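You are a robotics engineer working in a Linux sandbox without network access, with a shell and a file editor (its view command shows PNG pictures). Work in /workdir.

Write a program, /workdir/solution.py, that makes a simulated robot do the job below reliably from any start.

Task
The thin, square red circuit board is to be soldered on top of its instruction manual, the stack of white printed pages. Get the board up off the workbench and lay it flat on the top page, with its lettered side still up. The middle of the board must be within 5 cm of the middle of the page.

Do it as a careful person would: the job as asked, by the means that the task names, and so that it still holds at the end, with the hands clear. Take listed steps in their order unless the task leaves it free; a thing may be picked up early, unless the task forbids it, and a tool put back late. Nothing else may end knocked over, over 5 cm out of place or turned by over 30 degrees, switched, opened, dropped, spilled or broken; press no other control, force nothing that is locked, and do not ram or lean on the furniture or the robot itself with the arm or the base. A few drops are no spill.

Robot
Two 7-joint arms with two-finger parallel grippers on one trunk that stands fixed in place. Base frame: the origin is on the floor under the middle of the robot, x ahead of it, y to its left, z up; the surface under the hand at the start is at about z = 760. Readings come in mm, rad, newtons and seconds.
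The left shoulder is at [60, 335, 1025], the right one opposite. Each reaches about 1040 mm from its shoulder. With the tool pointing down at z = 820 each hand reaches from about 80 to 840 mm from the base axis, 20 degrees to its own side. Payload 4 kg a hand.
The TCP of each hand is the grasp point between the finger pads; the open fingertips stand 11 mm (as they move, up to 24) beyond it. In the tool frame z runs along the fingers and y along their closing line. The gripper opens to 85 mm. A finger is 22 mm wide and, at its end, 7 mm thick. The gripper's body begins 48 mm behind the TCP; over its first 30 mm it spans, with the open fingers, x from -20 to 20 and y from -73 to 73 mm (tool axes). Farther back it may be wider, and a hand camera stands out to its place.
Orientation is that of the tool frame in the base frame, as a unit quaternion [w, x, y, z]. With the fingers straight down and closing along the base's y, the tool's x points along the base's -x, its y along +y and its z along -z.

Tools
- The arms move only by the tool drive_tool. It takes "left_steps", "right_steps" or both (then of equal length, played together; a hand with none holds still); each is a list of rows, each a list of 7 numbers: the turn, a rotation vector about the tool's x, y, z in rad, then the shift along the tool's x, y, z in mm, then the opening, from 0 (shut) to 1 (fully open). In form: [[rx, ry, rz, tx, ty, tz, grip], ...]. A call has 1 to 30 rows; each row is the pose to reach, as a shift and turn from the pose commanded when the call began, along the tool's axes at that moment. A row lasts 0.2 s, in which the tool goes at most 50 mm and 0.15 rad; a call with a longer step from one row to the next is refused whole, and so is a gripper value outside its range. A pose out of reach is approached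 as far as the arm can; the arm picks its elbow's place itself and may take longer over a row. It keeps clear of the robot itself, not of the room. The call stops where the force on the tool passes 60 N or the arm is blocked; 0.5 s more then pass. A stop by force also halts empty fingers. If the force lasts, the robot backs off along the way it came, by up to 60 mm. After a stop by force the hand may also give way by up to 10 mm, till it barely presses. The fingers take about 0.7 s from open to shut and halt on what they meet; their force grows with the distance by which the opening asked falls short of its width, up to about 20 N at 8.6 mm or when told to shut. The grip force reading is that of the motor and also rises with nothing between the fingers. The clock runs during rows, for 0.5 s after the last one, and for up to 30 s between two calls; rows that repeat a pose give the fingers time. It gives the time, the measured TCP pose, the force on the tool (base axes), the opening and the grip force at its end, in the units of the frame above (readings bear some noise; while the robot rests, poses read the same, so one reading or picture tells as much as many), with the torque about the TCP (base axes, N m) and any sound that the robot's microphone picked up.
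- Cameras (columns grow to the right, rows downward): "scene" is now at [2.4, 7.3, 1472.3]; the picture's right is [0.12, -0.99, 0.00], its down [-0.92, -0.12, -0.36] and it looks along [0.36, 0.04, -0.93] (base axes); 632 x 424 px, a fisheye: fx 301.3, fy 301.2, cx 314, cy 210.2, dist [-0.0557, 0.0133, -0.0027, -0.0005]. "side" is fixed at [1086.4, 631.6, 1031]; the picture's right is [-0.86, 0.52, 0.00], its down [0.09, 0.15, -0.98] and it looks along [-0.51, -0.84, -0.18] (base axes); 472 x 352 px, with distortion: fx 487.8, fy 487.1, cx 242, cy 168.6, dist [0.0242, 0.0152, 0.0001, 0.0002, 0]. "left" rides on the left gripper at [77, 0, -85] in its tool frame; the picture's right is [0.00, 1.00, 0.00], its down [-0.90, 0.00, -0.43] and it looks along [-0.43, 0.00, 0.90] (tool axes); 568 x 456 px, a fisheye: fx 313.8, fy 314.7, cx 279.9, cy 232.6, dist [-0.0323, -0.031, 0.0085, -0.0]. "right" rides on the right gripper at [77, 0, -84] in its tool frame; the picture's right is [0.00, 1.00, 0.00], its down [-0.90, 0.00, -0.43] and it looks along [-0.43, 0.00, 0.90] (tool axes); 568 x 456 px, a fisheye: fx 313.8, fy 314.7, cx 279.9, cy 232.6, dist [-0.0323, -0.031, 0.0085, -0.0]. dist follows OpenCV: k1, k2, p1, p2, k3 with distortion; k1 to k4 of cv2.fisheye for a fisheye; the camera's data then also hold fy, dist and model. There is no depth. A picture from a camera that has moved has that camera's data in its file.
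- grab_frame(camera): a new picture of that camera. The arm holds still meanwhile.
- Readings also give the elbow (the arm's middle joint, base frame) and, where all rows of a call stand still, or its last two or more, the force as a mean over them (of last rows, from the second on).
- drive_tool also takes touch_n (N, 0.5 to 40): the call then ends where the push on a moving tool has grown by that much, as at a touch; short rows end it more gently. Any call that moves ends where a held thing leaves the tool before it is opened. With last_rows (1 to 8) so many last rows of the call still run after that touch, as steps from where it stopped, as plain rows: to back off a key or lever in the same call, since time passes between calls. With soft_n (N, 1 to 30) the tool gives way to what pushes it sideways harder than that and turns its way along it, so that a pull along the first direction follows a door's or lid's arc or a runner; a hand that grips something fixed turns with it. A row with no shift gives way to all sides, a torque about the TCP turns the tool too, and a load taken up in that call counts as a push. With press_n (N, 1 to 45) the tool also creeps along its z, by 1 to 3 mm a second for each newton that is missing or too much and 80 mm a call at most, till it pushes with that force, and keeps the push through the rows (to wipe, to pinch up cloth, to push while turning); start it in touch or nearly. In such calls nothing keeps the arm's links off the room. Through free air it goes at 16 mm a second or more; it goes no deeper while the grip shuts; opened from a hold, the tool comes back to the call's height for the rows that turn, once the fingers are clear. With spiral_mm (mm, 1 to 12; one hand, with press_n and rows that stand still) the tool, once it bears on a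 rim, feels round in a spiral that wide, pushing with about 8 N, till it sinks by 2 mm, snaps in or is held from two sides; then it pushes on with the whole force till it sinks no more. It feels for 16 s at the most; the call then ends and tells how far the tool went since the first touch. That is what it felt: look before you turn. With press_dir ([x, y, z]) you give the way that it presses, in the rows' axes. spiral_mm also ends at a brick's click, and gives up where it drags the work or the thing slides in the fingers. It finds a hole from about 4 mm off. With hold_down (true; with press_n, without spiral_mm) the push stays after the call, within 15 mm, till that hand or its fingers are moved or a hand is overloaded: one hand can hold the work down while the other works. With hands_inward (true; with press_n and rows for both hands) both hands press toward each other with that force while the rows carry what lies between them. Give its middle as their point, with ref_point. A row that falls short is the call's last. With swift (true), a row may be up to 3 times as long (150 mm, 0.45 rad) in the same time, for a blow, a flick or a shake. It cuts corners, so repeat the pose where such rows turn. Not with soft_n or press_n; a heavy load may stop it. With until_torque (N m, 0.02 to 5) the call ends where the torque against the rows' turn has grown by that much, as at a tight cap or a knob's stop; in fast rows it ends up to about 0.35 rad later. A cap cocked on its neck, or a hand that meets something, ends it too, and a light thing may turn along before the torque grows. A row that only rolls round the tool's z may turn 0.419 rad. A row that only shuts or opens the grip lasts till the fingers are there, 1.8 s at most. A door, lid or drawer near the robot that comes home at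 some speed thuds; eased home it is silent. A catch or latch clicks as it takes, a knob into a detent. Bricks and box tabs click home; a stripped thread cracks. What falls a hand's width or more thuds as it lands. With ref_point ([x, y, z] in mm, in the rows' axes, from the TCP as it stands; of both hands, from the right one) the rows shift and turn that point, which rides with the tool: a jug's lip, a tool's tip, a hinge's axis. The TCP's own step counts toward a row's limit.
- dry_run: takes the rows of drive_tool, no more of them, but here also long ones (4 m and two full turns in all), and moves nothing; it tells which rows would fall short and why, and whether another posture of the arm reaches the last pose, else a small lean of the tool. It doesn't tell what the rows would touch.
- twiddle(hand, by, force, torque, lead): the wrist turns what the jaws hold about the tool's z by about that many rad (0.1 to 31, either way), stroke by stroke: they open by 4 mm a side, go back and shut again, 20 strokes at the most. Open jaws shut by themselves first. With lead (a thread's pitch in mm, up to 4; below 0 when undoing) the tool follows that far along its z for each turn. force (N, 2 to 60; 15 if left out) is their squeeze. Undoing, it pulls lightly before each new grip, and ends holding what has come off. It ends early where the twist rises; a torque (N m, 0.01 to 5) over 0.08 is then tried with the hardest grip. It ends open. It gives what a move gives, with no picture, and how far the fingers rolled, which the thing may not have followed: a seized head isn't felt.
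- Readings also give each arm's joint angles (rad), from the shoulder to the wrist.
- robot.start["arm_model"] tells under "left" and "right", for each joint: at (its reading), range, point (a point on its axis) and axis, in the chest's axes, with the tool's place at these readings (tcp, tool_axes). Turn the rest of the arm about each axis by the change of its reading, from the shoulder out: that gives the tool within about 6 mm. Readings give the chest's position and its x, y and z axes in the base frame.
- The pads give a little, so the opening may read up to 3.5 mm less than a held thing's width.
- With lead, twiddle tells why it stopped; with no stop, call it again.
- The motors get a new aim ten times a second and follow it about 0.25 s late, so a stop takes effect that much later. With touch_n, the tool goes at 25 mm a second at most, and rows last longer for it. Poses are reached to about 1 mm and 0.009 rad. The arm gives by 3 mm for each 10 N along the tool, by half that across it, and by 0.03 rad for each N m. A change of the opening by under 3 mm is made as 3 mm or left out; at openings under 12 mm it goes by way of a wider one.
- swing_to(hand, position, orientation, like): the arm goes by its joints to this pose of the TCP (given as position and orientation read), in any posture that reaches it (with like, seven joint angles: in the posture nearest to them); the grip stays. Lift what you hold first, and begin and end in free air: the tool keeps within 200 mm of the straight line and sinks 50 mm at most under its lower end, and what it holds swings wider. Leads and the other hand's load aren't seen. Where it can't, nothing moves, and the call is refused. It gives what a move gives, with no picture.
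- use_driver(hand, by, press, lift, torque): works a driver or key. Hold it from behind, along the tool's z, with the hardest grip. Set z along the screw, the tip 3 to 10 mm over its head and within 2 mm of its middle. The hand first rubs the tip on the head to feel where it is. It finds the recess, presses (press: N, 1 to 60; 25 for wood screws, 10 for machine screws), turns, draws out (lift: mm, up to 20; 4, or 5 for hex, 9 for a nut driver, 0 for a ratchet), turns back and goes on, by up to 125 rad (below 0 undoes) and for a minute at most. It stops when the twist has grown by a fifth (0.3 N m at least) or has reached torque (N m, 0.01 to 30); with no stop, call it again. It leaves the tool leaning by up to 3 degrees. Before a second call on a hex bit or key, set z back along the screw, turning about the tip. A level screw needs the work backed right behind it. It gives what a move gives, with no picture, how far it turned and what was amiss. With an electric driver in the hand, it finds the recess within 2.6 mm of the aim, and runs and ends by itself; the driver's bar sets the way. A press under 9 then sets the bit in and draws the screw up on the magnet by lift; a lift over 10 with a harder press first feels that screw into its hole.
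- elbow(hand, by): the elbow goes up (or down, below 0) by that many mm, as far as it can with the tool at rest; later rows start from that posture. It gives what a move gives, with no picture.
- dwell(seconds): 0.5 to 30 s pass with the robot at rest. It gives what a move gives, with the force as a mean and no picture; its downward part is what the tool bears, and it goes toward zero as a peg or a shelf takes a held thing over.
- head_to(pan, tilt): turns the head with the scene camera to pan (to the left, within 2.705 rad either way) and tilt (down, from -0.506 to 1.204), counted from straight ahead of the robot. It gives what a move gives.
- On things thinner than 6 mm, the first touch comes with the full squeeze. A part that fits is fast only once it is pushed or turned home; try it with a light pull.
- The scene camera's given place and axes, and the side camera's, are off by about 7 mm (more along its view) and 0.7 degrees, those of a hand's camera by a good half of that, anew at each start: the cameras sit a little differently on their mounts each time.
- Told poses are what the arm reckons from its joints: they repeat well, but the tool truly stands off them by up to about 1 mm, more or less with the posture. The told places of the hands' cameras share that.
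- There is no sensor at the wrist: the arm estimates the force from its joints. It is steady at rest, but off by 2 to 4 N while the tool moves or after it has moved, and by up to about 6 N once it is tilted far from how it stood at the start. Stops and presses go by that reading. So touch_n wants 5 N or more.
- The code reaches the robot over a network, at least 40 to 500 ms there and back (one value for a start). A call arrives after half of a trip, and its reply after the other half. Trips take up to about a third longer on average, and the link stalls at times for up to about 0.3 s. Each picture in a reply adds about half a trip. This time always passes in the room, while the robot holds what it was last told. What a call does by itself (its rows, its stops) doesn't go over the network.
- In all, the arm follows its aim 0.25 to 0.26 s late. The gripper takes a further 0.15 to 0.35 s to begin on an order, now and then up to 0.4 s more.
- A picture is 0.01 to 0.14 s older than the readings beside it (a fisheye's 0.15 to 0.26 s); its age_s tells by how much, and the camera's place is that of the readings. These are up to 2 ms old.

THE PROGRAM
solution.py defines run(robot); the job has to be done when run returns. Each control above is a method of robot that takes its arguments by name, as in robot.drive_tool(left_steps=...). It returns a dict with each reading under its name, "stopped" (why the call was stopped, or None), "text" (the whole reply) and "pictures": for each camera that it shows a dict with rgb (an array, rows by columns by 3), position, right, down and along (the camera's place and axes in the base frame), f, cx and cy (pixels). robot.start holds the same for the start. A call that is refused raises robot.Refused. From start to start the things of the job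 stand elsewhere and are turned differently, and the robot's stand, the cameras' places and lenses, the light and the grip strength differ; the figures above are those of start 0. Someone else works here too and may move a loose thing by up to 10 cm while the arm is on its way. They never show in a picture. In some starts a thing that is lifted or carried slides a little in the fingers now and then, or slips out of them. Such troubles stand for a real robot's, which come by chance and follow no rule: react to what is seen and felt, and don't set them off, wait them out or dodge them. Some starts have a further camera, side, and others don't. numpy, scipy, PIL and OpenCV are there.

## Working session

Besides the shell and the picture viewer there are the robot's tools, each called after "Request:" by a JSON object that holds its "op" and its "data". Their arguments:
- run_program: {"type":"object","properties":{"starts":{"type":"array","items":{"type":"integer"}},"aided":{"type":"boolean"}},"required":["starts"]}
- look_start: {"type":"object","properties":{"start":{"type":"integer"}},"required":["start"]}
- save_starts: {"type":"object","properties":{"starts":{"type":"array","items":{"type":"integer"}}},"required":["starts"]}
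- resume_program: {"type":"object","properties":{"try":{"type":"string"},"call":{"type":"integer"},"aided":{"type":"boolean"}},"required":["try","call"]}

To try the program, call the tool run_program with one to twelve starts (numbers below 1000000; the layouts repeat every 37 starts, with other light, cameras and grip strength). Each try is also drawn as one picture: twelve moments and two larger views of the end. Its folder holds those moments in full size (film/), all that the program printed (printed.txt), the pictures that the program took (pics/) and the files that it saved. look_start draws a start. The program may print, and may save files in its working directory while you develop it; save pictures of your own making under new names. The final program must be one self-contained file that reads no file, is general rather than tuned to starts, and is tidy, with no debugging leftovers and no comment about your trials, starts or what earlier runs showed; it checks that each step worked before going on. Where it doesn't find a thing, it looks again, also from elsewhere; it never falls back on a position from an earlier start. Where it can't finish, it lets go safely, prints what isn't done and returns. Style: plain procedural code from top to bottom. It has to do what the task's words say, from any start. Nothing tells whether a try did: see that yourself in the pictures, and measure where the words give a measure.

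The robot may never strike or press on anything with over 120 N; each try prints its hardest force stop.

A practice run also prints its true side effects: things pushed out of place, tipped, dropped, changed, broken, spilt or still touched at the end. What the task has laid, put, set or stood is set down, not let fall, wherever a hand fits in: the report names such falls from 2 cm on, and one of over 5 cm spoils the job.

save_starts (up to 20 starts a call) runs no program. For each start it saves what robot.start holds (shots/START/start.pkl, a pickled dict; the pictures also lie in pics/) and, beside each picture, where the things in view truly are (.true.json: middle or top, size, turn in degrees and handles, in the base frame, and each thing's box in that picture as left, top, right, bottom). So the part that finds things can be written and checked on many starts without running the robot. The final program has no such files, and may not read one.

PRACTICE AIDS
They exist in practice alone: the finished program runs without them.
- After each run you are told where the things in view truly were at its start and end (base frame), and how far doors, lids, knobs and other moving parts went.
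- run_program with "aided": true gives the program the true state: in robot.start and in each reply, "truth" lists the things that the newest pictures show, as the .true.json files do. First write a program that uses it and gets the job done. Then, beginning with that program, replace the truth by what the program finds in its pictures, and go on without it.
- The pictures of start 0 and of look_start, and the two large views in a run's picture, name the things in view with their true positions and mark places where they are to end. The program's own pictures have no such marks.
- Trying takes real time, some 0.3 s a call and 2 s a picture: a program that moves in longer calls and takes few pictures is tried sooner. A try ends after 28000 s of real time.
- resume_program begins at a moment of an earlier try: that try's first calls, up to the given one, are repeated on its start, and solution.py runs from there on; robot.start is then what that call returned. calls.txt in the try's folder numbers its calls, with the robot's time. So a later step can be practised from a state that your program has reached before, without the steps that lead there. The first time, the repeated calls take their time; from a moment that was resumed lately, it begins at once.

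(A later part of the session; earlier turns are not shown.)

Request:
{"op": "run_program", "data": {"starts": [10,18,19,1], "aided": true}}

```text
start 10: the program ran to its end; ended at 101 s after 55 calls; force stops 0; side effects: none; picture: runs/012_start10/film.png
truly, at the start (base frame, mm): heater board middle [498.0, -24.0, 761.0], turned -22.0 degrees; stack of printed pages middle [845.0, -59.0, 762.0], turned -178.0 degrees; two-pin header middle [736.0, 173.0, 766.0], turned -43.0 degrees; three-pin header middle [739.0, 125.0, 766.0], turned 31.0 degrees; black parts tray middle [750.0, 150.0, 768.0], turned -90.0 degrees; tweezer leg middle [548.0, 383.0, 765.0], turned to -0.0 degrees (shut 0.0, open 4.0); tweezers middle [552.0, 392.0, 765.0], turned -90.0 degrees; three-pin header middle [761.0, 147.0, 766.0], turned -6.0 degrees; two-pin header middle [761.0, 176.0, 766.0], turned -80.0 degrees; two-pin header middle [764.0, 125.0, 766.0], turned -90.0 degrees; black test lead middle [730.0, 308.0, 766.0]; red test lead middle [749.0, 316.0, 768.0]; piece of solder wire middle [755.0, -195.0, 760.0], turned -2.0 degrees; brass wool tip cleaner middle [735.0, -395.0, 781.0], turned -90.0 degrees; black test probe middle [865.0, 250.0, 766.0], turned 180.0 degrees; iron rest middle [790.0, -315.0, 793.0], turned -90.0 degrees
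truly, at the end (base frame, mm): heater board middle [820.0, -80.0, 766.0], turned -35.0 degrees; stack of printed pages middle [845.0, -59.0, 762.0], turned -178.0 degrees; piece of solder wire middle [755.0, -195.0, 760.0], turned -2.0 degrees; iron rest middle [790.0, -315.0, 793.0], turned -90.0 degrees; brass wool tip cleaner middle [735.0, -395.0, 781.0], turned -90.0 degrees; solder reel middle [821.0, -241.0, 774.0], turned -168.0 degrees; solder wick reel middle [733.0, -506.0, 764.0], turned -80.0 degrees; three-pin header middle [739.0, 125.0, 766.0], turned 31.0 degrees; two-pin header middle [764.0, 125.0, 766.0], turned -90.0 degrees; instruction page middle [842.0, -61.0, 765.0], its own corners [[978.0, 52.0, 765.0], [698.0, 42.0, 765.0], [706.0, -174.0, 765.0], [986.0, -164.0, 765.0]], 100% lying open; near clip jaw middle [966.0, 70.0, 855.0], turned to -0.0 degrees (shut 0.0, open 22.0); instruction page middle [849.0, -63.0, 765.0], its own corners [[985.0, 50.0, 765.0], [705.0, 41.0, 765.0], [712.0, -175.0, 765.0], [992.0, -166.0, 765.0]], 100% lying open; three-pin header middle [761.0, 147.0, 766.0], turned -6.0 degrees; black parts tray middle [750.0, 150.0, 768.0], turned -90.0 degrees; near crocodile clip middle [962.0, 73.0, 844.0], turned to -0.0 degrees (shut -70.0, open 70.0); two-pin header middle [736.0, 173.0, 766.0], turned -43.0 degrees
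truly, parts that move: tweezer leg turns from 0 (shut) to 4 (open) degrees: -0 at the start, -0 to -0 on the way, -0 at the end; hot plate switch slides from 0 (shut) to 12 (open) mm: 0 at the start, 0 to 0 on the way, 0 at the end; near clip jaw turns from 0 (shut) to 22 (open) degrees: -0 at the start, -0 to -0 on the way, -0 at the end; near crocodile clip turns from -70 (shut) to 70 (open) degrees: -0 at the start, -0 to -0 on the way, -0 at the end; near arm link turns from -60 (shut) to 60 (open) degrees: -0 at the start, -0 to -0 on the way, -0 at the end
The board lies on the middle of the top page.

start 18: the program ran to its end; ended at 285 s after 165 calls; force stops 0; side effects: page top was pushed out of place; picture: runs/012_start18/film.png
truly, at the start (base frame, mm): heater board middle [379.0, -70.0, 761.0], turned 67.0 degrees; stack of printed pages middle [689.0, 13.0, 762.0], turned 175.0 degrees; three-pin header middle [639.0, 175.0, 766.0], turned 31.0 degrees; two-pin header middle [636.0, 223.0, 766.0], turned -43.0 degrees; brass wool tip cleaner middle [635.0, -345.0, 781.0], turned -90.0 degrees; black parts tray middle [650.0, 200.0, 768.0], turned -90.0 degrees; three-pin header middle [661.0, 197.0, 766.0], turned -6.0 degrees; two-pin header middle [664.0, 175.0, 766.0], turned -90.0 degrees; two-pin header middle [661.0, 226.0, 766.0], turned -80.0 degrees; iron rest middle [690.0, -265.0, 793.0], turned -90.0 degrees; piece of solder wire middle [655.0, -145.0, 760.0], turned -2.0 degrees; black test lead middle [630.0, 358.0, 766.0]; solder wick reel middle [633.0, -456.0, 764.0], turned -80.0 degrees; red test lead middle [649.0, 366.0, 768.0]; instruction page middle [686.0, 11.0, 765.0], its own corners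 [[834.0, 108.0, 765.0], [555.0, 129.0, 765.0], [539.0, -86.0, 765.0], [817.0, -107.0, 765.0]], 100% lying open; instruction page middle [693.0, 9.0, 765.0], its own corners [[841.0, 105.0, 765.0], [562.0, 128.0, 765.0], [545.0, -87.0, 765.0], [823.0, -110.0, 765.0]], 100% lying open
truly, at the end (base frame, mm): heater board middle [678.0, 7.0, 767.0], turned 61.0 degrees; stack of printed pages middle [689.0, 13.0, 762.0], turned 175.0 degrees; tweezers middle [452.0, 442.0, 765.0], turned -90.0 degrees; tweezer leg middle [448.0, 432.0, 765.0], turned to -0.0 degrees (shut 0.0, open 4.0); brass wool tip cleaner middle [635.0, -345.0, 781.0], turned -90.0 degrees; black test lead middle [630.0, 358.0, 766.0]; red test lead middle [649.0, 366.0, 768.0]; solder wick reel middle [633.0, -456.0, 764.0], turned -80.0 degrees; two-pin header middle [636.0, 223.0, 766.0], turned -43.0 degrees; two-pin header middle [661.0, 226.0, 766.0], turned -80.0 degrees; iron rest middle [690.0, -265.0, 793.0], turned -90.0 degrees; black parts tray middle [650.0, 200.0, 768.0], turned -90.0 degrees; three-pin header middle [639.0, 175.0, 766.0], turned 31.0 degrees; three-pin header middle [661.0, 197.0, 766.0], turned -6.0 degrees; two-pin header middle [664.0, 175.0, 766.0], turned -90.0 degrees; flux jar lid middle [650.0, -570.0, 792.0], turned -90.0 degrees
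truly, parts that move: tweezer leg turns from 0 (shut) to 4 (open) degrees: -0 at the start, -0 to -0 on the way, -0 at the end; hot plate switch slides from 0 (shut) to 12 (open) mm: 0 at the start, 0 to 0 on the way, 0 at the end; near arm link turns from -60 (shut) to 60 (open) degrees: -0 at the start, -0 to -0 on the way, -0 at the end; near crocodile clip turns from -70 (shut) to 70 (open) degrees: -0 at the start, -0 to -0 on the way, -0 at the end; magnifier arm turns from -50 (shut) to 50 (open) degrees: -0 at the start, -0 to -0 on the way, -0 at the end
Setback: the board is not to be seen by the manual
The board lies on the middle of the top page.

start 19: the program ran to its end; ended at 445 s after 244 calls; force stops 0; side effects: none; picture: runs/012_start19/film.png
truly, at the start (base frame, mm): heater board middle [529.0, -182.0, 761.0], turned -98.0 degrees; stack of printed pages middle [795.0, -10.0, 762.0], turned -178.0 degrees; brass wool tip cleaner middle [685.0, -345.0, 781.0], turned -90.0 degrees; iron rest middle [740.0, -265.0, 793.0], turned -90.0 degrees; solder wick reel middle [683.0, -456.0, 764.0], turned -80.0 degrees; piece of solder wire middle [705.0, -145.0, 760.0], turned -2.0 degrees; solder reel middle [771.0, -191.0, 774.0], turned -168.0 degrees; flux jar lid middle [700.0, -570.0, 792.0], turned -90.0 degrees; flux jar middle [700.0, -570.0, 777.0], turned -90.0 degrees; three-pin header middle [689.0, 175.0, 766.0], turned 31.0 degrees; two-pin header middle [686.0, 223.0, 766.0], turned -43.0 degrees; black parts tray middle [700.0, 200.0, 768.0], turned -90.0 degrees; two-pin header middle [714.0, 175.0, 766.0], turned -90.0 degrees; three-pin header middle [711.0, 197.0, 766.0], turned -6.0 degrees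; hot plate switch middle [676.0, -640.0, 812.0], slid to 0.0 (shut 0.0, open 12.0); two-pin header middle [711.0, 226.0, 766.0], turned -80.0 degrees
truly, at the end (base frame, mm): heater board middle [711.0, -49.0, 766.0], turned -124.0 degrees; stack of printed pages middle [795.0, -10.0, 762.0], turned -178.0 degrees; tweezer leg middle [498.0, 432.0, 765.0], turned to -0.0 degrees (shut 0.0, open 4.0); brass wool tip cleaner middle [685.0, -345.0, 781.0], turned -90.0 degrees; black test lead middle [680.0, 358.0, 766.0]; red test lead middle [699.0, 366.0, 768.0]; solder wick reel middle [683.0, -456.0, 764.0], turned -80.0 degrees; two-pin header middle [686.0, 223.0, 766.0], turned -43.0 degrees; two-pin header middle [711.0, 226.0, 766.0], turned -80.0 degrees; black parts tray middle [700.0, 200.0, 768.0], turned -90.0 degrees; three-pin header middle [689.0, 175.0, 766.0], turned 31.0 degrees; iron rest middle [740.0, -265.0, 793.0], turned -90.0 degrees; three-pin header middle [711.0, 197.0, 766.0], turned -6.0 degrees; two-pin header middle [714.0, 175.0, 766.0], turned -90.0 degrees; flux jar lid middle [700.0, -570.0, 792.0], turned -90.0 degrees; piece of solder wire middle [705.0, -145.0, 760.0], turned -2.0 degrees
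truly, parts that move: hot plate switch slides from 0 (shut) to 12 (open) mm: 0 at the start, 0 to 0 on the way, 0 at the end; tweezer leg turns from 0 (shut) to 4 (open) degrees: -0 at the start, -0 to -0 on the way, -0 at the end; near clip jaw turns from 0 (shut) to 22 (open) degrees: -0 at the start, -0 to -0 on the way, -0 at the end; near crocodile clip turns from -70 (shut) to 70 (open) degrees: -0 at the start, -0 to -0 on the way, -0 at the end; near arm link turns from -60 (shut) to 60 (open) degrees: -0 at the start, -0 to -0 on the way, -0 at the end; cross bar turns from -90 (shut) to 90 (open) degrees: 0 at the start, 0 to 0 on the way, 0 at the end; magnifier arm turns from -50 (shut) to 50 (open) degrees: -0 at the start, -0 to -0 on the way, -0 at the end
Not done: the board does not lie on the middle of the top page.

start 1: the program ran to its end; ended at 461 s after 244 calls; force stops 0; side effects: none; picture: runs/012_start1/film.png
truly, at the start (base frame, mm): heater board middle [464.0, 216.0, 761.0], turned 163.0 degrees; stack of printed pages middle [795.0, -10.0, 762.0], turned -178.0 degrees; black test lead middle [680.0, 358.0, 766.0]; red test lead middle [699.0, 366.0, 768.0]; black parts tray middle [700.0, 200.0, 768.0], turned -90.0 degrees; three-pin header middle [689.0, 175.0, 766.0], turned 31.0 degrees; tweezers middle [502.0, 442.0, 765.0], turned -90.0 degrees; tweezer leg middle [498.0, 432.0, 765.0], turned to -0.0 degrees (shut 0.0, open 4.0); three-pin header middle [711.0, 197.0, 766.0], turned -6.0 degrees; piece of solder wire middle [705.0, -145.0, 760.0], turned -2.0 degrees; black test probe middle [815.0, 300.0, 766.0], turned 180.0 degrees; red test probe middle [815.0, 335.0, 766.0], turned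 180.0 degrees; iron rest middle [740.0, -265.0, 793.0], turned -90.0 degrees; brass wool tip cleaner middle [685.0, -345.0, 781.0], turned -90.0 degrees; solder reel middle [771.0, -191.0, 774.0], turned -168.0 degrees; instruction page middle [792.0, -11.0, 765.0], its own corners [[927.0, 102.0, 765.0], [648.0, 91.0, 765.0], [657.0, -125.0, 765.0], [936.0, -114.0, 765.0]], 100% lying open
truly, at the end (base frame, mm): heater board middle [709.0, -69.0, 766.0], turned 124.0 degrees; stack of printed pages middle [795.0, -10.0, 762.0], turned -178.0 degrees; tweezer leg middle [498.0, 432.0, 765.0], turned to -0.0 degrees (shut 0.0, open 4.0); tweezers middle [502.0, 442.0, 765.0], turned -90.0 degrees; brass wool tip cleaner middle [685.0, -345.0, 781.0], turned -90.0 degrees; black test lead middle [680.0, 358.0, 766.0]; red test lead middle [699.0, 366.0, 768.0]; solder wick reel middle [683.0, -456.0, 764.0], turned -80.0 degrees; two-pin header middle [686.0, 223.0, 766.0], turned -43.0 degrees; two-pin header middle [711.0, 226.0, 766.0], turned -80.0 degrees; black parts tray middle [700.0, 200.0, 768.0], turned -90.0 degrees; three-pin header middle [689.0, 175.0, 766.0], turned 31.0 degrees; iron rest middle [740.0, -265.0, 793.0], turned -90.0 degrees; three-pin header middle [711.0, 197.0, 766.0], turned -6.0 degrees; two-pin header middle [714.0, 175.0, 766.0], turned -90.0 degrees; flux jar lid middle [700.0, -570.0, 792.0], turned -90.0 degrees
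truly, parts that move: tweezer leg turns from 0 (shut) to 4 (open) degrees: -0 at the start, -0 to -0 on the way, -0 at the end; multimeter dial turns from 0 (shut) to 135 (open) degrees: 0 at the start, 0 to 0 on the way, 0 at the end; hot plate switch slides from 0 (shut) to 12 (open) mm: 0 at the start, 0 to 0 on the way, 0 at the end; near clip jaw turns from 0 (shut) to 22 (open) degrees: -0 at the start, -0 to -0 on the way, -0 at the end; near crocodile clip turns from -70 (shut) to 70 (open) degrees: -0 at the start, -0 to -0 on the way, -0 at the end; near arm link turns from -60 (shut) to 60 (open) degrees: -0 at the start, -0 to -0 on the way, -0 at the end; cross bar turns from -90 (shut) to 90 (open) degrees: 0 at the start, 0 to 0 on the way, 0 at the end; magnifier arm turns from -50 (shut) to 50 (open) degrees: -0 at the start, -0 to -0 on the way, -0 at the end
Not done: the board does not lie on the middle of the top page.
```

```bash
cd /workdir && for s in 19 18; do echo == $s; n=$(grep -n "# down" runs/012_start$s/log.txt | head -1 | cut -d: -f1); sed -n "$n,$((n+52))p" runs/012_start$s/log.txt | cut -c1-200 | grep -v "drive . 1 {}" | sed 's/ez [0-9]*//;s/stopped in row//' | tail -n +7; done;  grep -A12 "# down" runs/012_start10/log.txt | cut -c1-200; grep "# page\|drive l" runs/012_start10/log.txt | cut -c1-200
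```

```text
== 19
61 drive r 5 {} t 100.7 [527.7, -228.5, 920.6] F [1.6, 1.0, 0.3] g 25.8 0.0 q [-1.0, 0.9, -1.3, 2.1, -2.3, -0.3, -1.3]   
   # board left err [-0.3 -7.1  0.6] -0.4 true [687.0, -48.0, 766.0] -123.0 0 {'fill': 0.77, 'size': 100.84, 'page': 0.75}
   # page left err [ 3.6 -6.1  3. ] true [795.0, -10.0, 762.0] -178.0 [[793.0, -11.0], [799.0, -12.0]] {}
63 swing l 0 {} t 103.7 [479.5, 340.1, 1010.0] F [0.7, -0.6, 0.3] g 85.3 0.0 q [-0.6, 0.4, -0.8, 1.6, 0.3, 1.3, 2.3]   
64 swing r 0 {} t 114.8 [480.1, -339.6, 1010.4] F [0.9, 0.1, -0.2] g 25.8 0.0 q [-0.6, 0.4, -0.8, 1.6, 0.3, 1.3, 2.3]   
   # board scene err [ 8.4 -4.  -4.4] 0.3 true [687.0, -48.0, 766.0] -123.0 0 {'fill': 0.72, 'size': 97.14}
   # page scene err [ 3.8 -2.2  3. ] true [795.0, -10.0, 762.0] -178.0 [] {'page': 0.71}
67 drive l 10 {} t 119.2 [648.7, 63.7, 1040.1] F [-0.1, 0.5, 0.3] g 85.3 0.0 q [0.1, 0.8, -0.9, 1.0, 0.7, 1.3, 2.7]   
   # board left err [-1.1 -8.   0.6] -0.5 true [687.0, -48.0, 766.0] -123.0 0 {'fill': 0.77, 'size': 100.96, 'page': 0.74}
   # page left err [ 4.1 -6.2  3. ] true [795.0, -10.0, 762.0] -178.0 [[793.0, -11.0], [799.0, -12.0]] {}
   # edge  (array([654.3, -56. , 760. ]), array([1., 0., 0.])) {'edge': 0.09} ([687.0, -48.0, 766.0], -123.0, 0, [765.0, 767.0])
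70 drive l 5 {} t 122.8 [785.7, 77.2, 933.6] F [-0.8, 0.2, 0.5] g 20.4 0.2 q [0.0, 1.0, -0.8, 1.0, 0.9, 0.9, 2.7]   
71 drive l 5 {} t 124.5 [819.9, 65.2, 803.1] F [-2.1, -1.2, 2.0] g 20.4 0.0 q [0.1, 1.2, -0.7, 0.9, 0.9, 0.8, 2.7]   
72 drive l 27 {'touch_n': 5} t 128.3 [820.1, 66.2, 792.1] F [0.3, 0.3, 2.1] g 20.4 0.2 q [0.1, 1.2, -0.7, 0.9, 0.9, 0.7, 2.7]   16 (left hand): the force on the tool changed by as
73 drive l 4 {'press_n': 5.5} t 129.8 [820.2, 66.2, 792.0] F [-0.9, 1.2, 6.0] g 20.4 0.4 q [0.1, 1.2, -0.7, 0.9, 0.9, 0.7, 2.7]   
74 drive r 10 {} t 132.5 [648.0, -67.5, 941.1] F [0.2, 1.7, 0.4] g 20.1 0.0 q [0.0, 0.8, -0.8, 1.3, 0.7, 1.0, 2.7]   
75 drive r 5 {} t 134.1 [670.0, -59.1, 805.6] F [0.4, 2.2, 0.7] g 20.1 0.0 q [0.1, 1.0, -0.7, 1.3, 0.9, 0.8, 2.6]   
76 drive r 28 {'touch_n': 5} t 138.6 [670.1, -59.4, 792.9] F [0.9, 2.3, 1.7] g 20.1 0.1 q [0.1, 1.0, -0.7, 1.3, 0.9, 0.8, 2.6]   19 (right hand): the force on the tool changed by 
77 drive r 12 {'press_n': 4.2} t 141.6 [697.5, -59.1, 792.5] F [-1.7, 0.6, 5.8] g 20.1 0.0 q [0.1, 1.1, -0.7, 1.2, 0.9, 0.8, 2.6]   
   # peek scene None {} ([716.0, -48.0, 766.0], -123.0, 0, [765.0, 767.0])
79 drive l 4 {} t 143.2 [819.7, 66.1, 803.9] F [-1.1, -0.4, -1.9] g 20.4 0.0 q [0.1, 1.2, -0.7, 0.9, 0.9, 0.8, 2.7]   
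80 drive l 4 {} t 144.7 [820.1, 65.9, 919.5] F [-1.9, -0.1, 1.2] g 20.4 0.0 q [0.1, 1.1, -0.8, 0.8, 0.8, 1.0, 2.8]   
81 drive r 4 {} t 146.1 [698.0, -59.6, 804.0] F [1.1, 1.5, -0.5] g 20.1 0.1 q [0.1, 1.1, -0.7, 1.2, 0.9, 0.8, 2.7]   
82 drive r 4 {} t 147.6 [697.5, -58.4, 920.8] F [1.6, 0.2, -0.4] g 20.1 0.1 q [0.1, 0.9, -0.8, 1.1, 0.7, 1.1, 2.8]   
83 swing r 0 {} t 150.0 [479.1, -340.8, 1010.7] F [1.7, 1.4, 0.2] g 20.1 0.0 q [-0.6, 0.4, -0.8, 1.6, 0.3, 1.3, 2.3]   
84 swing l 0 {} t 153.0 [479.7, 339.8, 1010.2] F [1.1, -0.5, 0.5] g 20.4 0.0 q [-0.6, 0.4, -0.8, 1.6, 0.3, 1.3, 2.3]   
   # board scene err [ 9.1 -3.3 -4.4] 1.2 true [716.0, -49.0, 766.0] -124.0 0 {'fill': 0.71, 'size': 97.49}
   # page scene err [ 3.8 -2.2  3. ] true [795.0, -10.0, 762.0] -178.0 [] {'page': 0.76}
87 drive l 10 {} t 157.2 [647.7, 63.1, 1040.0] F [-1.3, -0.1, 0.6] g 85.3 0.0 q [0.1, 0.8, -0.9, 1.0, 0.7, 1.3, 2.7]   
   # board left err [-0.  -7.3  0.6] 0.6 true [716.0, -49.0, 766.0] -124.0 0 {'fill': 0.76, 'size': 100.76, 'page': 0.78}
   # page left err [ 4.1 -6.2  3. ] true [795.0, -10.0, 762.0] -178.0 [[793.0, -12.0], [799.0, -13.0]] {}
   # edge  (array([654.6, -56.3, 760. ]), array([1., 0., 0.])) {'edge': 0.13} ([716.0, -49.0, 766.0], -124.0, 0, [765.0, 767.0])
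90 drive l 5 {} t 159.6 [784.4, 78.4, 934.1] F [-1.9, -0.4, 1.2] g 19.7 0.1 q [0.0, 1.0, -0.8, 1.0, 0.9, 0.9, 2.7]   
91 drive l 5 {} t 161.4 [818.0, 66.5, 803.9] F [-1.0, -0.3, -0.4] g 19.7 0.0 q [0.1, 1.2, -0.7, 0.9, 1.0, 0.8, 2.7]   
92 drive l 28 {'touch_n': 5} t 165.5 [818.2, 67.2, 792.2] F [0.5, -1.2, 2.0] g 19.7 0.1 q [0.1, 1.2, -0.7, 0.9, 1.0, 0.8, 2.7]   17 (left hand): the force on the tool changed by a
93 drive l 4 {'press_n': 3.1} t 166.9 [817.5, 67.2, 792.2] F [0.9, -0.6, 3.4] g 19.7 0.1 q [0.1, 1.2, -0.7, 0.9, 1.0, 0.8, 2.7]   
94 drive r 10 {} t 170.3 [678.4, -68.6, 942.8] F [-1.0, 0.6, 0.4] g 20.1 0.0 q [0.0, 0.9, -0.8, 1.1, 0.8, 1.1, 2.7]   
95 drive r 5 {} t 172.7 [699.8, -57.6, 804.6] F [1.4, 0.0, -0.9] g 20.1 0.1 q [0.1, 1.1, -0.7, 1.2, 0.9, 0.8, 2.6]   
96 drive r 27 {'touch_n': 5} t 176.6 [699.4, -58.2, 793.0] F [1.3, 0.2, 2.0] g 20.1 0.1 q [0.1, 1.1, -0.7, 1.2, 0.9, 0.8, 2.6]   17 (right hand): the force on the tool changed by 
97 drive r 5 {'press_n': 2.6} t 178.3 [698.1, -57.9, 792.7] F [2.5, -0.3, 3.5] g 20.1 0.1 q [0.1, 1.1, -0.7, 1.2, 0.9, 0.8, 2.6]   
   # peek scene None {} ([715.0, -49.0, 766.0], -124.0, 0, [765.0, 767.0])
99 drive l 4 {} t 179.9 [817.5, 67.8, 806.7] F [-1.1, -0.1, -0.9] g 19.7 0.1 q [0.1, 1.2, -0.8, 0.9, 1.0, 0.8, 2.7]   
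100 drive l 4 {} t 181.5 [817.5, 66.1, 920.2] F [-1.3, 0.4, 0.0] g 19.7 0.0 q [0.1, 1.1, -0.8, 0.8, 0.9, 1.0, 2.8]   
101 drive r 4 {} t 182.9 [697.6, -58.7, 807.1] F [0.8, 0.6, -1.3] g 20.1 0.0 q [0.1, 1.1, -0.7, 1.2, 0.9, 0.8, 2.6]   
== 18
62 drive r 5 {} t 96.5 [378.8, -209.4, 921.2] F [-0.4, 0.1, -2.0] g 26.0 0.1 q [-1.3, 0.7, -1.4, 2.5, -2.7, 0.0, -1.0]   ['right hand out of reach, approached as far as the arm can: row 5 (row 
   # board left err [0.9 2.8 2.6] -1.3 true [517.0, -54.0, 764.0] 56.0 3 {'fill': 0.74, 'size': 97.94, 'page': 0.85}
   # page left err [ 2.1 -0.2  3. ] true [689.0, 13.0, 762.0] 175.0 [[687.0, 11.0], [693.0, 9.0]] {}
64 swing l 0 {} t 98.7 [480.1, 340.4, 1009.9] F [-0.3, 2.1, 0.4] g 85.1 0.0 q [-0.6, 0.4, -0.8, 1.6, 0.3, 1.3, 2.3]   
65 swing r 0 {} t 108.9 [480.5, -340.8, 1010.4] F [-1.2, 1.1, -0.3] g 26.0 0.1 q [-0.6, 0.4, -0.8, 1.6, 0.3, 1.3, 2.3]   
   # board scene err [ 0.8  3.8 -2.4] 0.1 true [517.0, -54.0, 764.0] 56.0 3 {'fill': 0.74, 'size': 97.8}
   # page scene err [2.4 3.8 3. ] true [689.0, 13.0, 762.0] 175.0 [] {'page': 0.84}
68 drive l 9 {} t 111.9 [540.9, 91.2, 1039.9] F [0.3, 3.1, -1.5] g 85.1 0.2 q [-0.1, 0.5, -1.0, 1.5, 0.6, 1.1, 2.6]   
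   # board left err [1.  1.7 2.6] -1.4 true [517.0, -54.0, 764.0] 56.0 3 {'fill': 0.75, 'size': 98.07, 'page': 0.86}
   # page left err [ 1.8 -4.2  3. ] true [689.0, 13.0, 762.0] 175.0 [[687.0, 11.0], [693.0, 9.0]] {}
   # edge  (array([325.6, -52.3, 760. ]), array([1., 0., 0.])) {'edge': 0.52} ([517.0, -54.0, 764.0], 56.0, 3, [760.0, 769.0])
72 drive l 6 {} t 115.5 [695.5, 97.6, 940.2] F [-1.1, 1.4, -0.9] g 19.6 0.1 q [-0.0, 0.9, -0.8, 1.1, 0.7, 1.1, 2.7]   
73 drive l 5 {} t 117.1 [715.9, 89.8, 803.9] F [0.4, 0.5, -0.6] g 19.6 0.0 q [0.0, 1.1, -0.7, 1.2, 0.8, 0.8, 2.6]   
74 drive l 28 {'touch_n': 5} t 121.0 [716.4, 90.4, 791.8] F [-1.9, 0.3, 1.5] g 19.6 0.1 q [0.0, 1.1, -0.7, 1.2, 0.9, 0.8, 2.6]   17 (left hand): the force on the tool changed by a
75 drive l 4 {'press_n': 2.9} t 122.4 [716.4, 90.4, 791.8] F [-1.8, 0.7, 3.0] g 19.6 0.1 q [0.0, 1.1, -0.7, 1.2, 0.9, 0.8, 2.6]   
76 drive r 11 {} t 125.4 [482.7, -67.6, 942.0] F [-0.6, 0.2, -1.7] g 20.0 0.1 q [-0.1, 0.5, -1.0, 1.8, 0.7, 0.8, 2.5]   
77 drive r 5 {} t 127.1 [501.9, -56.0, 805.1] F [0.3, 0.9, 1.2] g 20.0 0.1 q [0.1, 0.8, -0.6, 1.9, 1.0, 0.5, 2.2]   
78 drive r 27 {'touch_n': 5} t 131.7 [501.7, -56.2, 790.3] F [0.3, 0.5, 1.4] g 20.0 0.1 q [0.2, 0.8, -0.6, 1.9, 1.1, 0.5, 2.2]   20 (right hand): the force on the tool changed by 
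79 drive r 19 {'press_n': 4.7} t 136.1 [430.9, -56.4, 787.7] F [2.2, 0.7, 2.9] g 20.0 0.1 q [0.3, 0.7, -0.4, 2.1, 1.3, 0.3, 1.8]   
   # peek scene None {} ([469.0, -47.0, 761.0], 59.0, 0, [760.0, 762.0])
81 drive l 4 {} t 137.7 [715.7, 91.0, 803.7] F [-1.4, 1.4, -0.6] g 19.6 0.1 q [0.0, 1.1, -0.7, 1.2, 0.8, 0.8, 2.6]   
82 drive l 4 {} t 139.1 [715.8, 88.5, 919.8] F [-2.2, 0.5, -1.0] g 19.6 0.1 q [0.0, 0.9, -0.8, 1.1, 0.7, 1.1, 2.8]   
83 drive r 4 {} t 140.4 [429.5, -56.9, 800.4] F [-0.7, 1.2, -2.3] g 20.0 0.1 q [0.3, 0.6, -0.5, 2.1, 1.2, 0.4, 1.9]   
84 drive r 4 {} t 141.9 [431.1, -56.0, 920.4] F [0.2, 1.9, -1.0] g 20.0 0.0 q [-0.0, 0.5, -0.9, 2.0, 0.7, 0.7, 2.4]   
85 swing r 0 {} t 144.3 [480.0, -340.2, 1010.6] F [0.4, 1.8, -1.0] g 20.0 0.1 q [-0.6, 0.4, -0.8, 1.6, 0.3, 1.3, 2.3]   
86 swing l 0 {} t 146.6 [479.5, 340.7, 1010.1] F [-0.5, 0.4, -0.2] g 19.6 0.0 q [-0.6, 0.4, -0.8, 1.6, 0.3, 1.3, 2.3]   
   # board scene err [-1.9  3.7  0.6] 0.2 true [469.0, -47.0, 761.0] 59.0 0 {'fill': 0.7, 'size': 96.38}
   # page scene err [-1.5  4.1  3. ] true [689.0, 13.0, 762.0] 175.0 [] {'page': 0.73}
89 drive l 9 {} t 149.7 [537.9, 90.8, 1039.7] F [-1.9, -0.2, -0.6] g 85.1 0.0 q [-0.1, 0.5, -1.0, 1.5, 0.6, 1.1, 2.6]   
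   # board left err [0.8 5.  5.6] -0.8 true [469.0, -47.0, 761.0] 59.0 0 {'fill': 0.71, 'size': 96.51, 'page': 0.75}
   # page left err [-6.   0.7  3. ] true [689.0, 13.0, 762.0] 175.0 [[670.0, 16.0], [679.0, 13.0]] {}
   # edge  (array([333.9, -42. , 760. ]), array([1., 0., 0.])) {'edge': 0.1} ([469.0, -47.0, 761.0], 59.0, 0, [760.0, 762.0])
92 drive l 6 {} t 152.3 [688.4, 101.9, 939.4] F [-1.0, 0.0, -0.2] g 20.0 0.0 q [-0.0, 0.9, -0.8, 1.2, 0.8, 1.1, 2.7]   
93 drive l 5 {} t 153.9 [710.3, 95.7, 804.3] F [-1.3, 0.5, 1.4] g 20.0 0.0 q [0.0, 1.1, -0.7, 1.2, 0.9, 0.8, 2.6]   
94 drive l 28 {'touch_n': 5} t 158.3 [710.4, 93.7, 791.6] F [-2.6, 0.6, 1.4] g 20.0 0.1 q [0.0, 1.1, -0.7, 1.2, 0.9, 0.8, 2.6]   19 (left hand): the force on the tool changed by a
95 drive l 4 {'press_n': 4.9} t 159.8 [710.7, 94.0, 791.5] F [-2.9, 0.7, 3.9] g 20.0 0.2 q [0.0, 1.1, -0.7, 1.2, 0.9, 0.8, 2.6]   
96 drive r 11 {} t 162.6 [434.5, -59.6, 941.3] F [-0.1, 0.5, -0.1] g 20.0 0.1 q [-0.1, 0.5, -1.0, 1.9, 0.7, 0.8, 2.5]   
97 drive r 5 {} t 164.2 [454.1, -45.5, 805.5] F [0.0, 0.5, -0.4] g 20.0 0.0 q [0.2, 0.7, -0.6, 2.0, 1.1, 0.4, 2.1]   
98 drive r 28 {'touch_n': 5} t 169.3 [453.8, -46.3, 787.6] F [-0.9, 0.7, 1.5] g 20.0 0.1 q [0.2, 0.7, -0.6, 2.0, 1.2, 0.4, 2.1]   23 (right hand): the force on the tool changed by
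99 drive r 12 {'press_n': 3.1} t 172.4 [422.6, -46.8, 787.5] F [2.2, 0.0, 3.6] g 20.0 0.0 q [0.3, 0.7, -0.5, 2.1, 1.3, 0.3, 1.9]   
   # peek scene None {} ([454.0, -44.0, 761.0], 61.0, 0, [760.0, 762.0])
101 drive l 4 {} t 173.9 [709.9, 95.4, 802.5] F [-1.7, 0.1, -0.5] g 20.0 0.1 q [0.0, 1.1, -0.7, 1.2, 0.9, 0.8, 2.6]   
102 drive l 4 {} t 175.3 [710.5, 92.9, 920.3] F [-0.6, 0.0, -0.7] g 20.0 0.0 q [0.0, 0.9, -0.8, 1.1, 0.8, 1.1, 2.7]   
103 drive r 4 {} t 176.7 [422.5, -47.2, 801.1] F [-0.5, 1.0, -1.8] g 20.0 0.1 q [0.3, 0.7, -0.6, 2.1, 1.2, 0.4, 2.0]   
   # down scene None {'inhand': array([-30.8,  -0.2,  38.2])} ([823.0, -78.0, 790.0], -35.0, 25, [767.0, 812.0])
46 drive r 1 {} t 86.1 [777.8, -88.5, 806.5] F [0.5, 1.4, 2.5] g 12.8 0.1 q [-0.3, 1.3, -0.6, 1.4, -1.5, 0.4, -2.1] ez 1157  
47 drive r 1 {} t 87.5 [777.8, -88.5, 806.3] F [0.3, 1.5, 2.6] g 19.2 0.2 q [-0.3, 1.3, -0.6, 1.4, -1.5, 0.4, -2.1] ez 1157  
48 drive r 1 {} t 88.8 [777.8, -88.5, 806.3] F [0.6, 1.7, 2.6] g 25.9 0.1 q [-0.3, 1.3, -0.6, 1.4, -1.5, 0.4, -2.1] ez 1157  
49 drive r 5 {'touch_n': 7} t 90.6 [776.7, -91.6, 798.7] F [-0.6, 2.4, 2.3] g 25.9 0.3 q [-0.2, 1.2, -0.5, 1.4, -1.3, 0.4, -2.4] ez 1192  
50 drive r 6 {'touch_n': 7} t 92.5 [771.4, -99.3, 799.5] F [0.0, 0.9, 0.8] g 25.9 0.2 q [-0.1, 1.1, -0.2, 1.3, -1.2, 0.5, -2.8] ez 1229  
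51 drive r 12 {'touch_n': 7} t 95.7 [751.4, -125.5, 799.5] F [0.0, 1.2, -0.8] g 25.9 0.1 q [-0.1, 1.0, -0.2, 1.4, -1.1, 0.5, -2.8] ez 1247  
52 drive r 4 {} t 97.3 [751.6, -125.2, 813.6] F [-0.7, 1.1, -0.3] g 25.9 0.0 q [-0.0, 1.0, -0.2, 1.4, -1.1, 0.5, -2.9] ez 1255  
53 drive r 4 {} t 98.8 [750.5, -126.0, 919.7] F [-0.6, 1.0, 1.4] g 25.9 0.1 q [0.1, 0.8, 0.1, 1.3, -1.1, 0.8, -3.1] ez 1314  
54 drive r 5 {} t 100.7 [665.2, -249.9, 919.6] F [0.5, 1.1, 1.6] g 25.9 0.0 q [-0.2, 0.7, 0.0, 1.7, -1.1, 0.8, -2.7] ez 1354  
   # board left err [ 3.5 -3.2  0.6] 0.0 true [820.0, -80.0, 766.0] -35.0 0 {'fill': 0.7, 'size': 100.1, 'page': 0.89}
   # page left err [ 4.5 -2.6  3. ] true [845.0, -59.0, 762.0] -178.0 [[842.0, -61.0], [849.0, -63.0]] {}
>>> The board lies on the middle of the top page.
   # page scene err [36.5 -1.   3. ] true [845.0, -59.0, 762.0] -178.0 [] {'page': 0.75}
27 drive l 12 {} t 51.2 [731.3, 14.7, 1039.8] F [-0.8, 1.5, -0.7] g 85.1 0.0 q [0.3, 1.0, -0.7, 0.3, 0.7, 1.6, 2.9] ez 1245  
   # page left None {'inhand': array([-30.7,   0. ,  38.2])} ([602.0, -180.0, 800.0], -20.0, 25, [778.0, 822.0])
   # page left None {'inhand': array([-30.5,   0.2,  38.2])} ([827.0, -77.0, 800.0], -35.0, 25, [777.0, 822.0])
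   # page left err [ 4.5 -2.6  3. ] true [845.0, -59.0, 762.0] -178.0 [[842.0, -61.0], [849.0, -63.0]] {}
```

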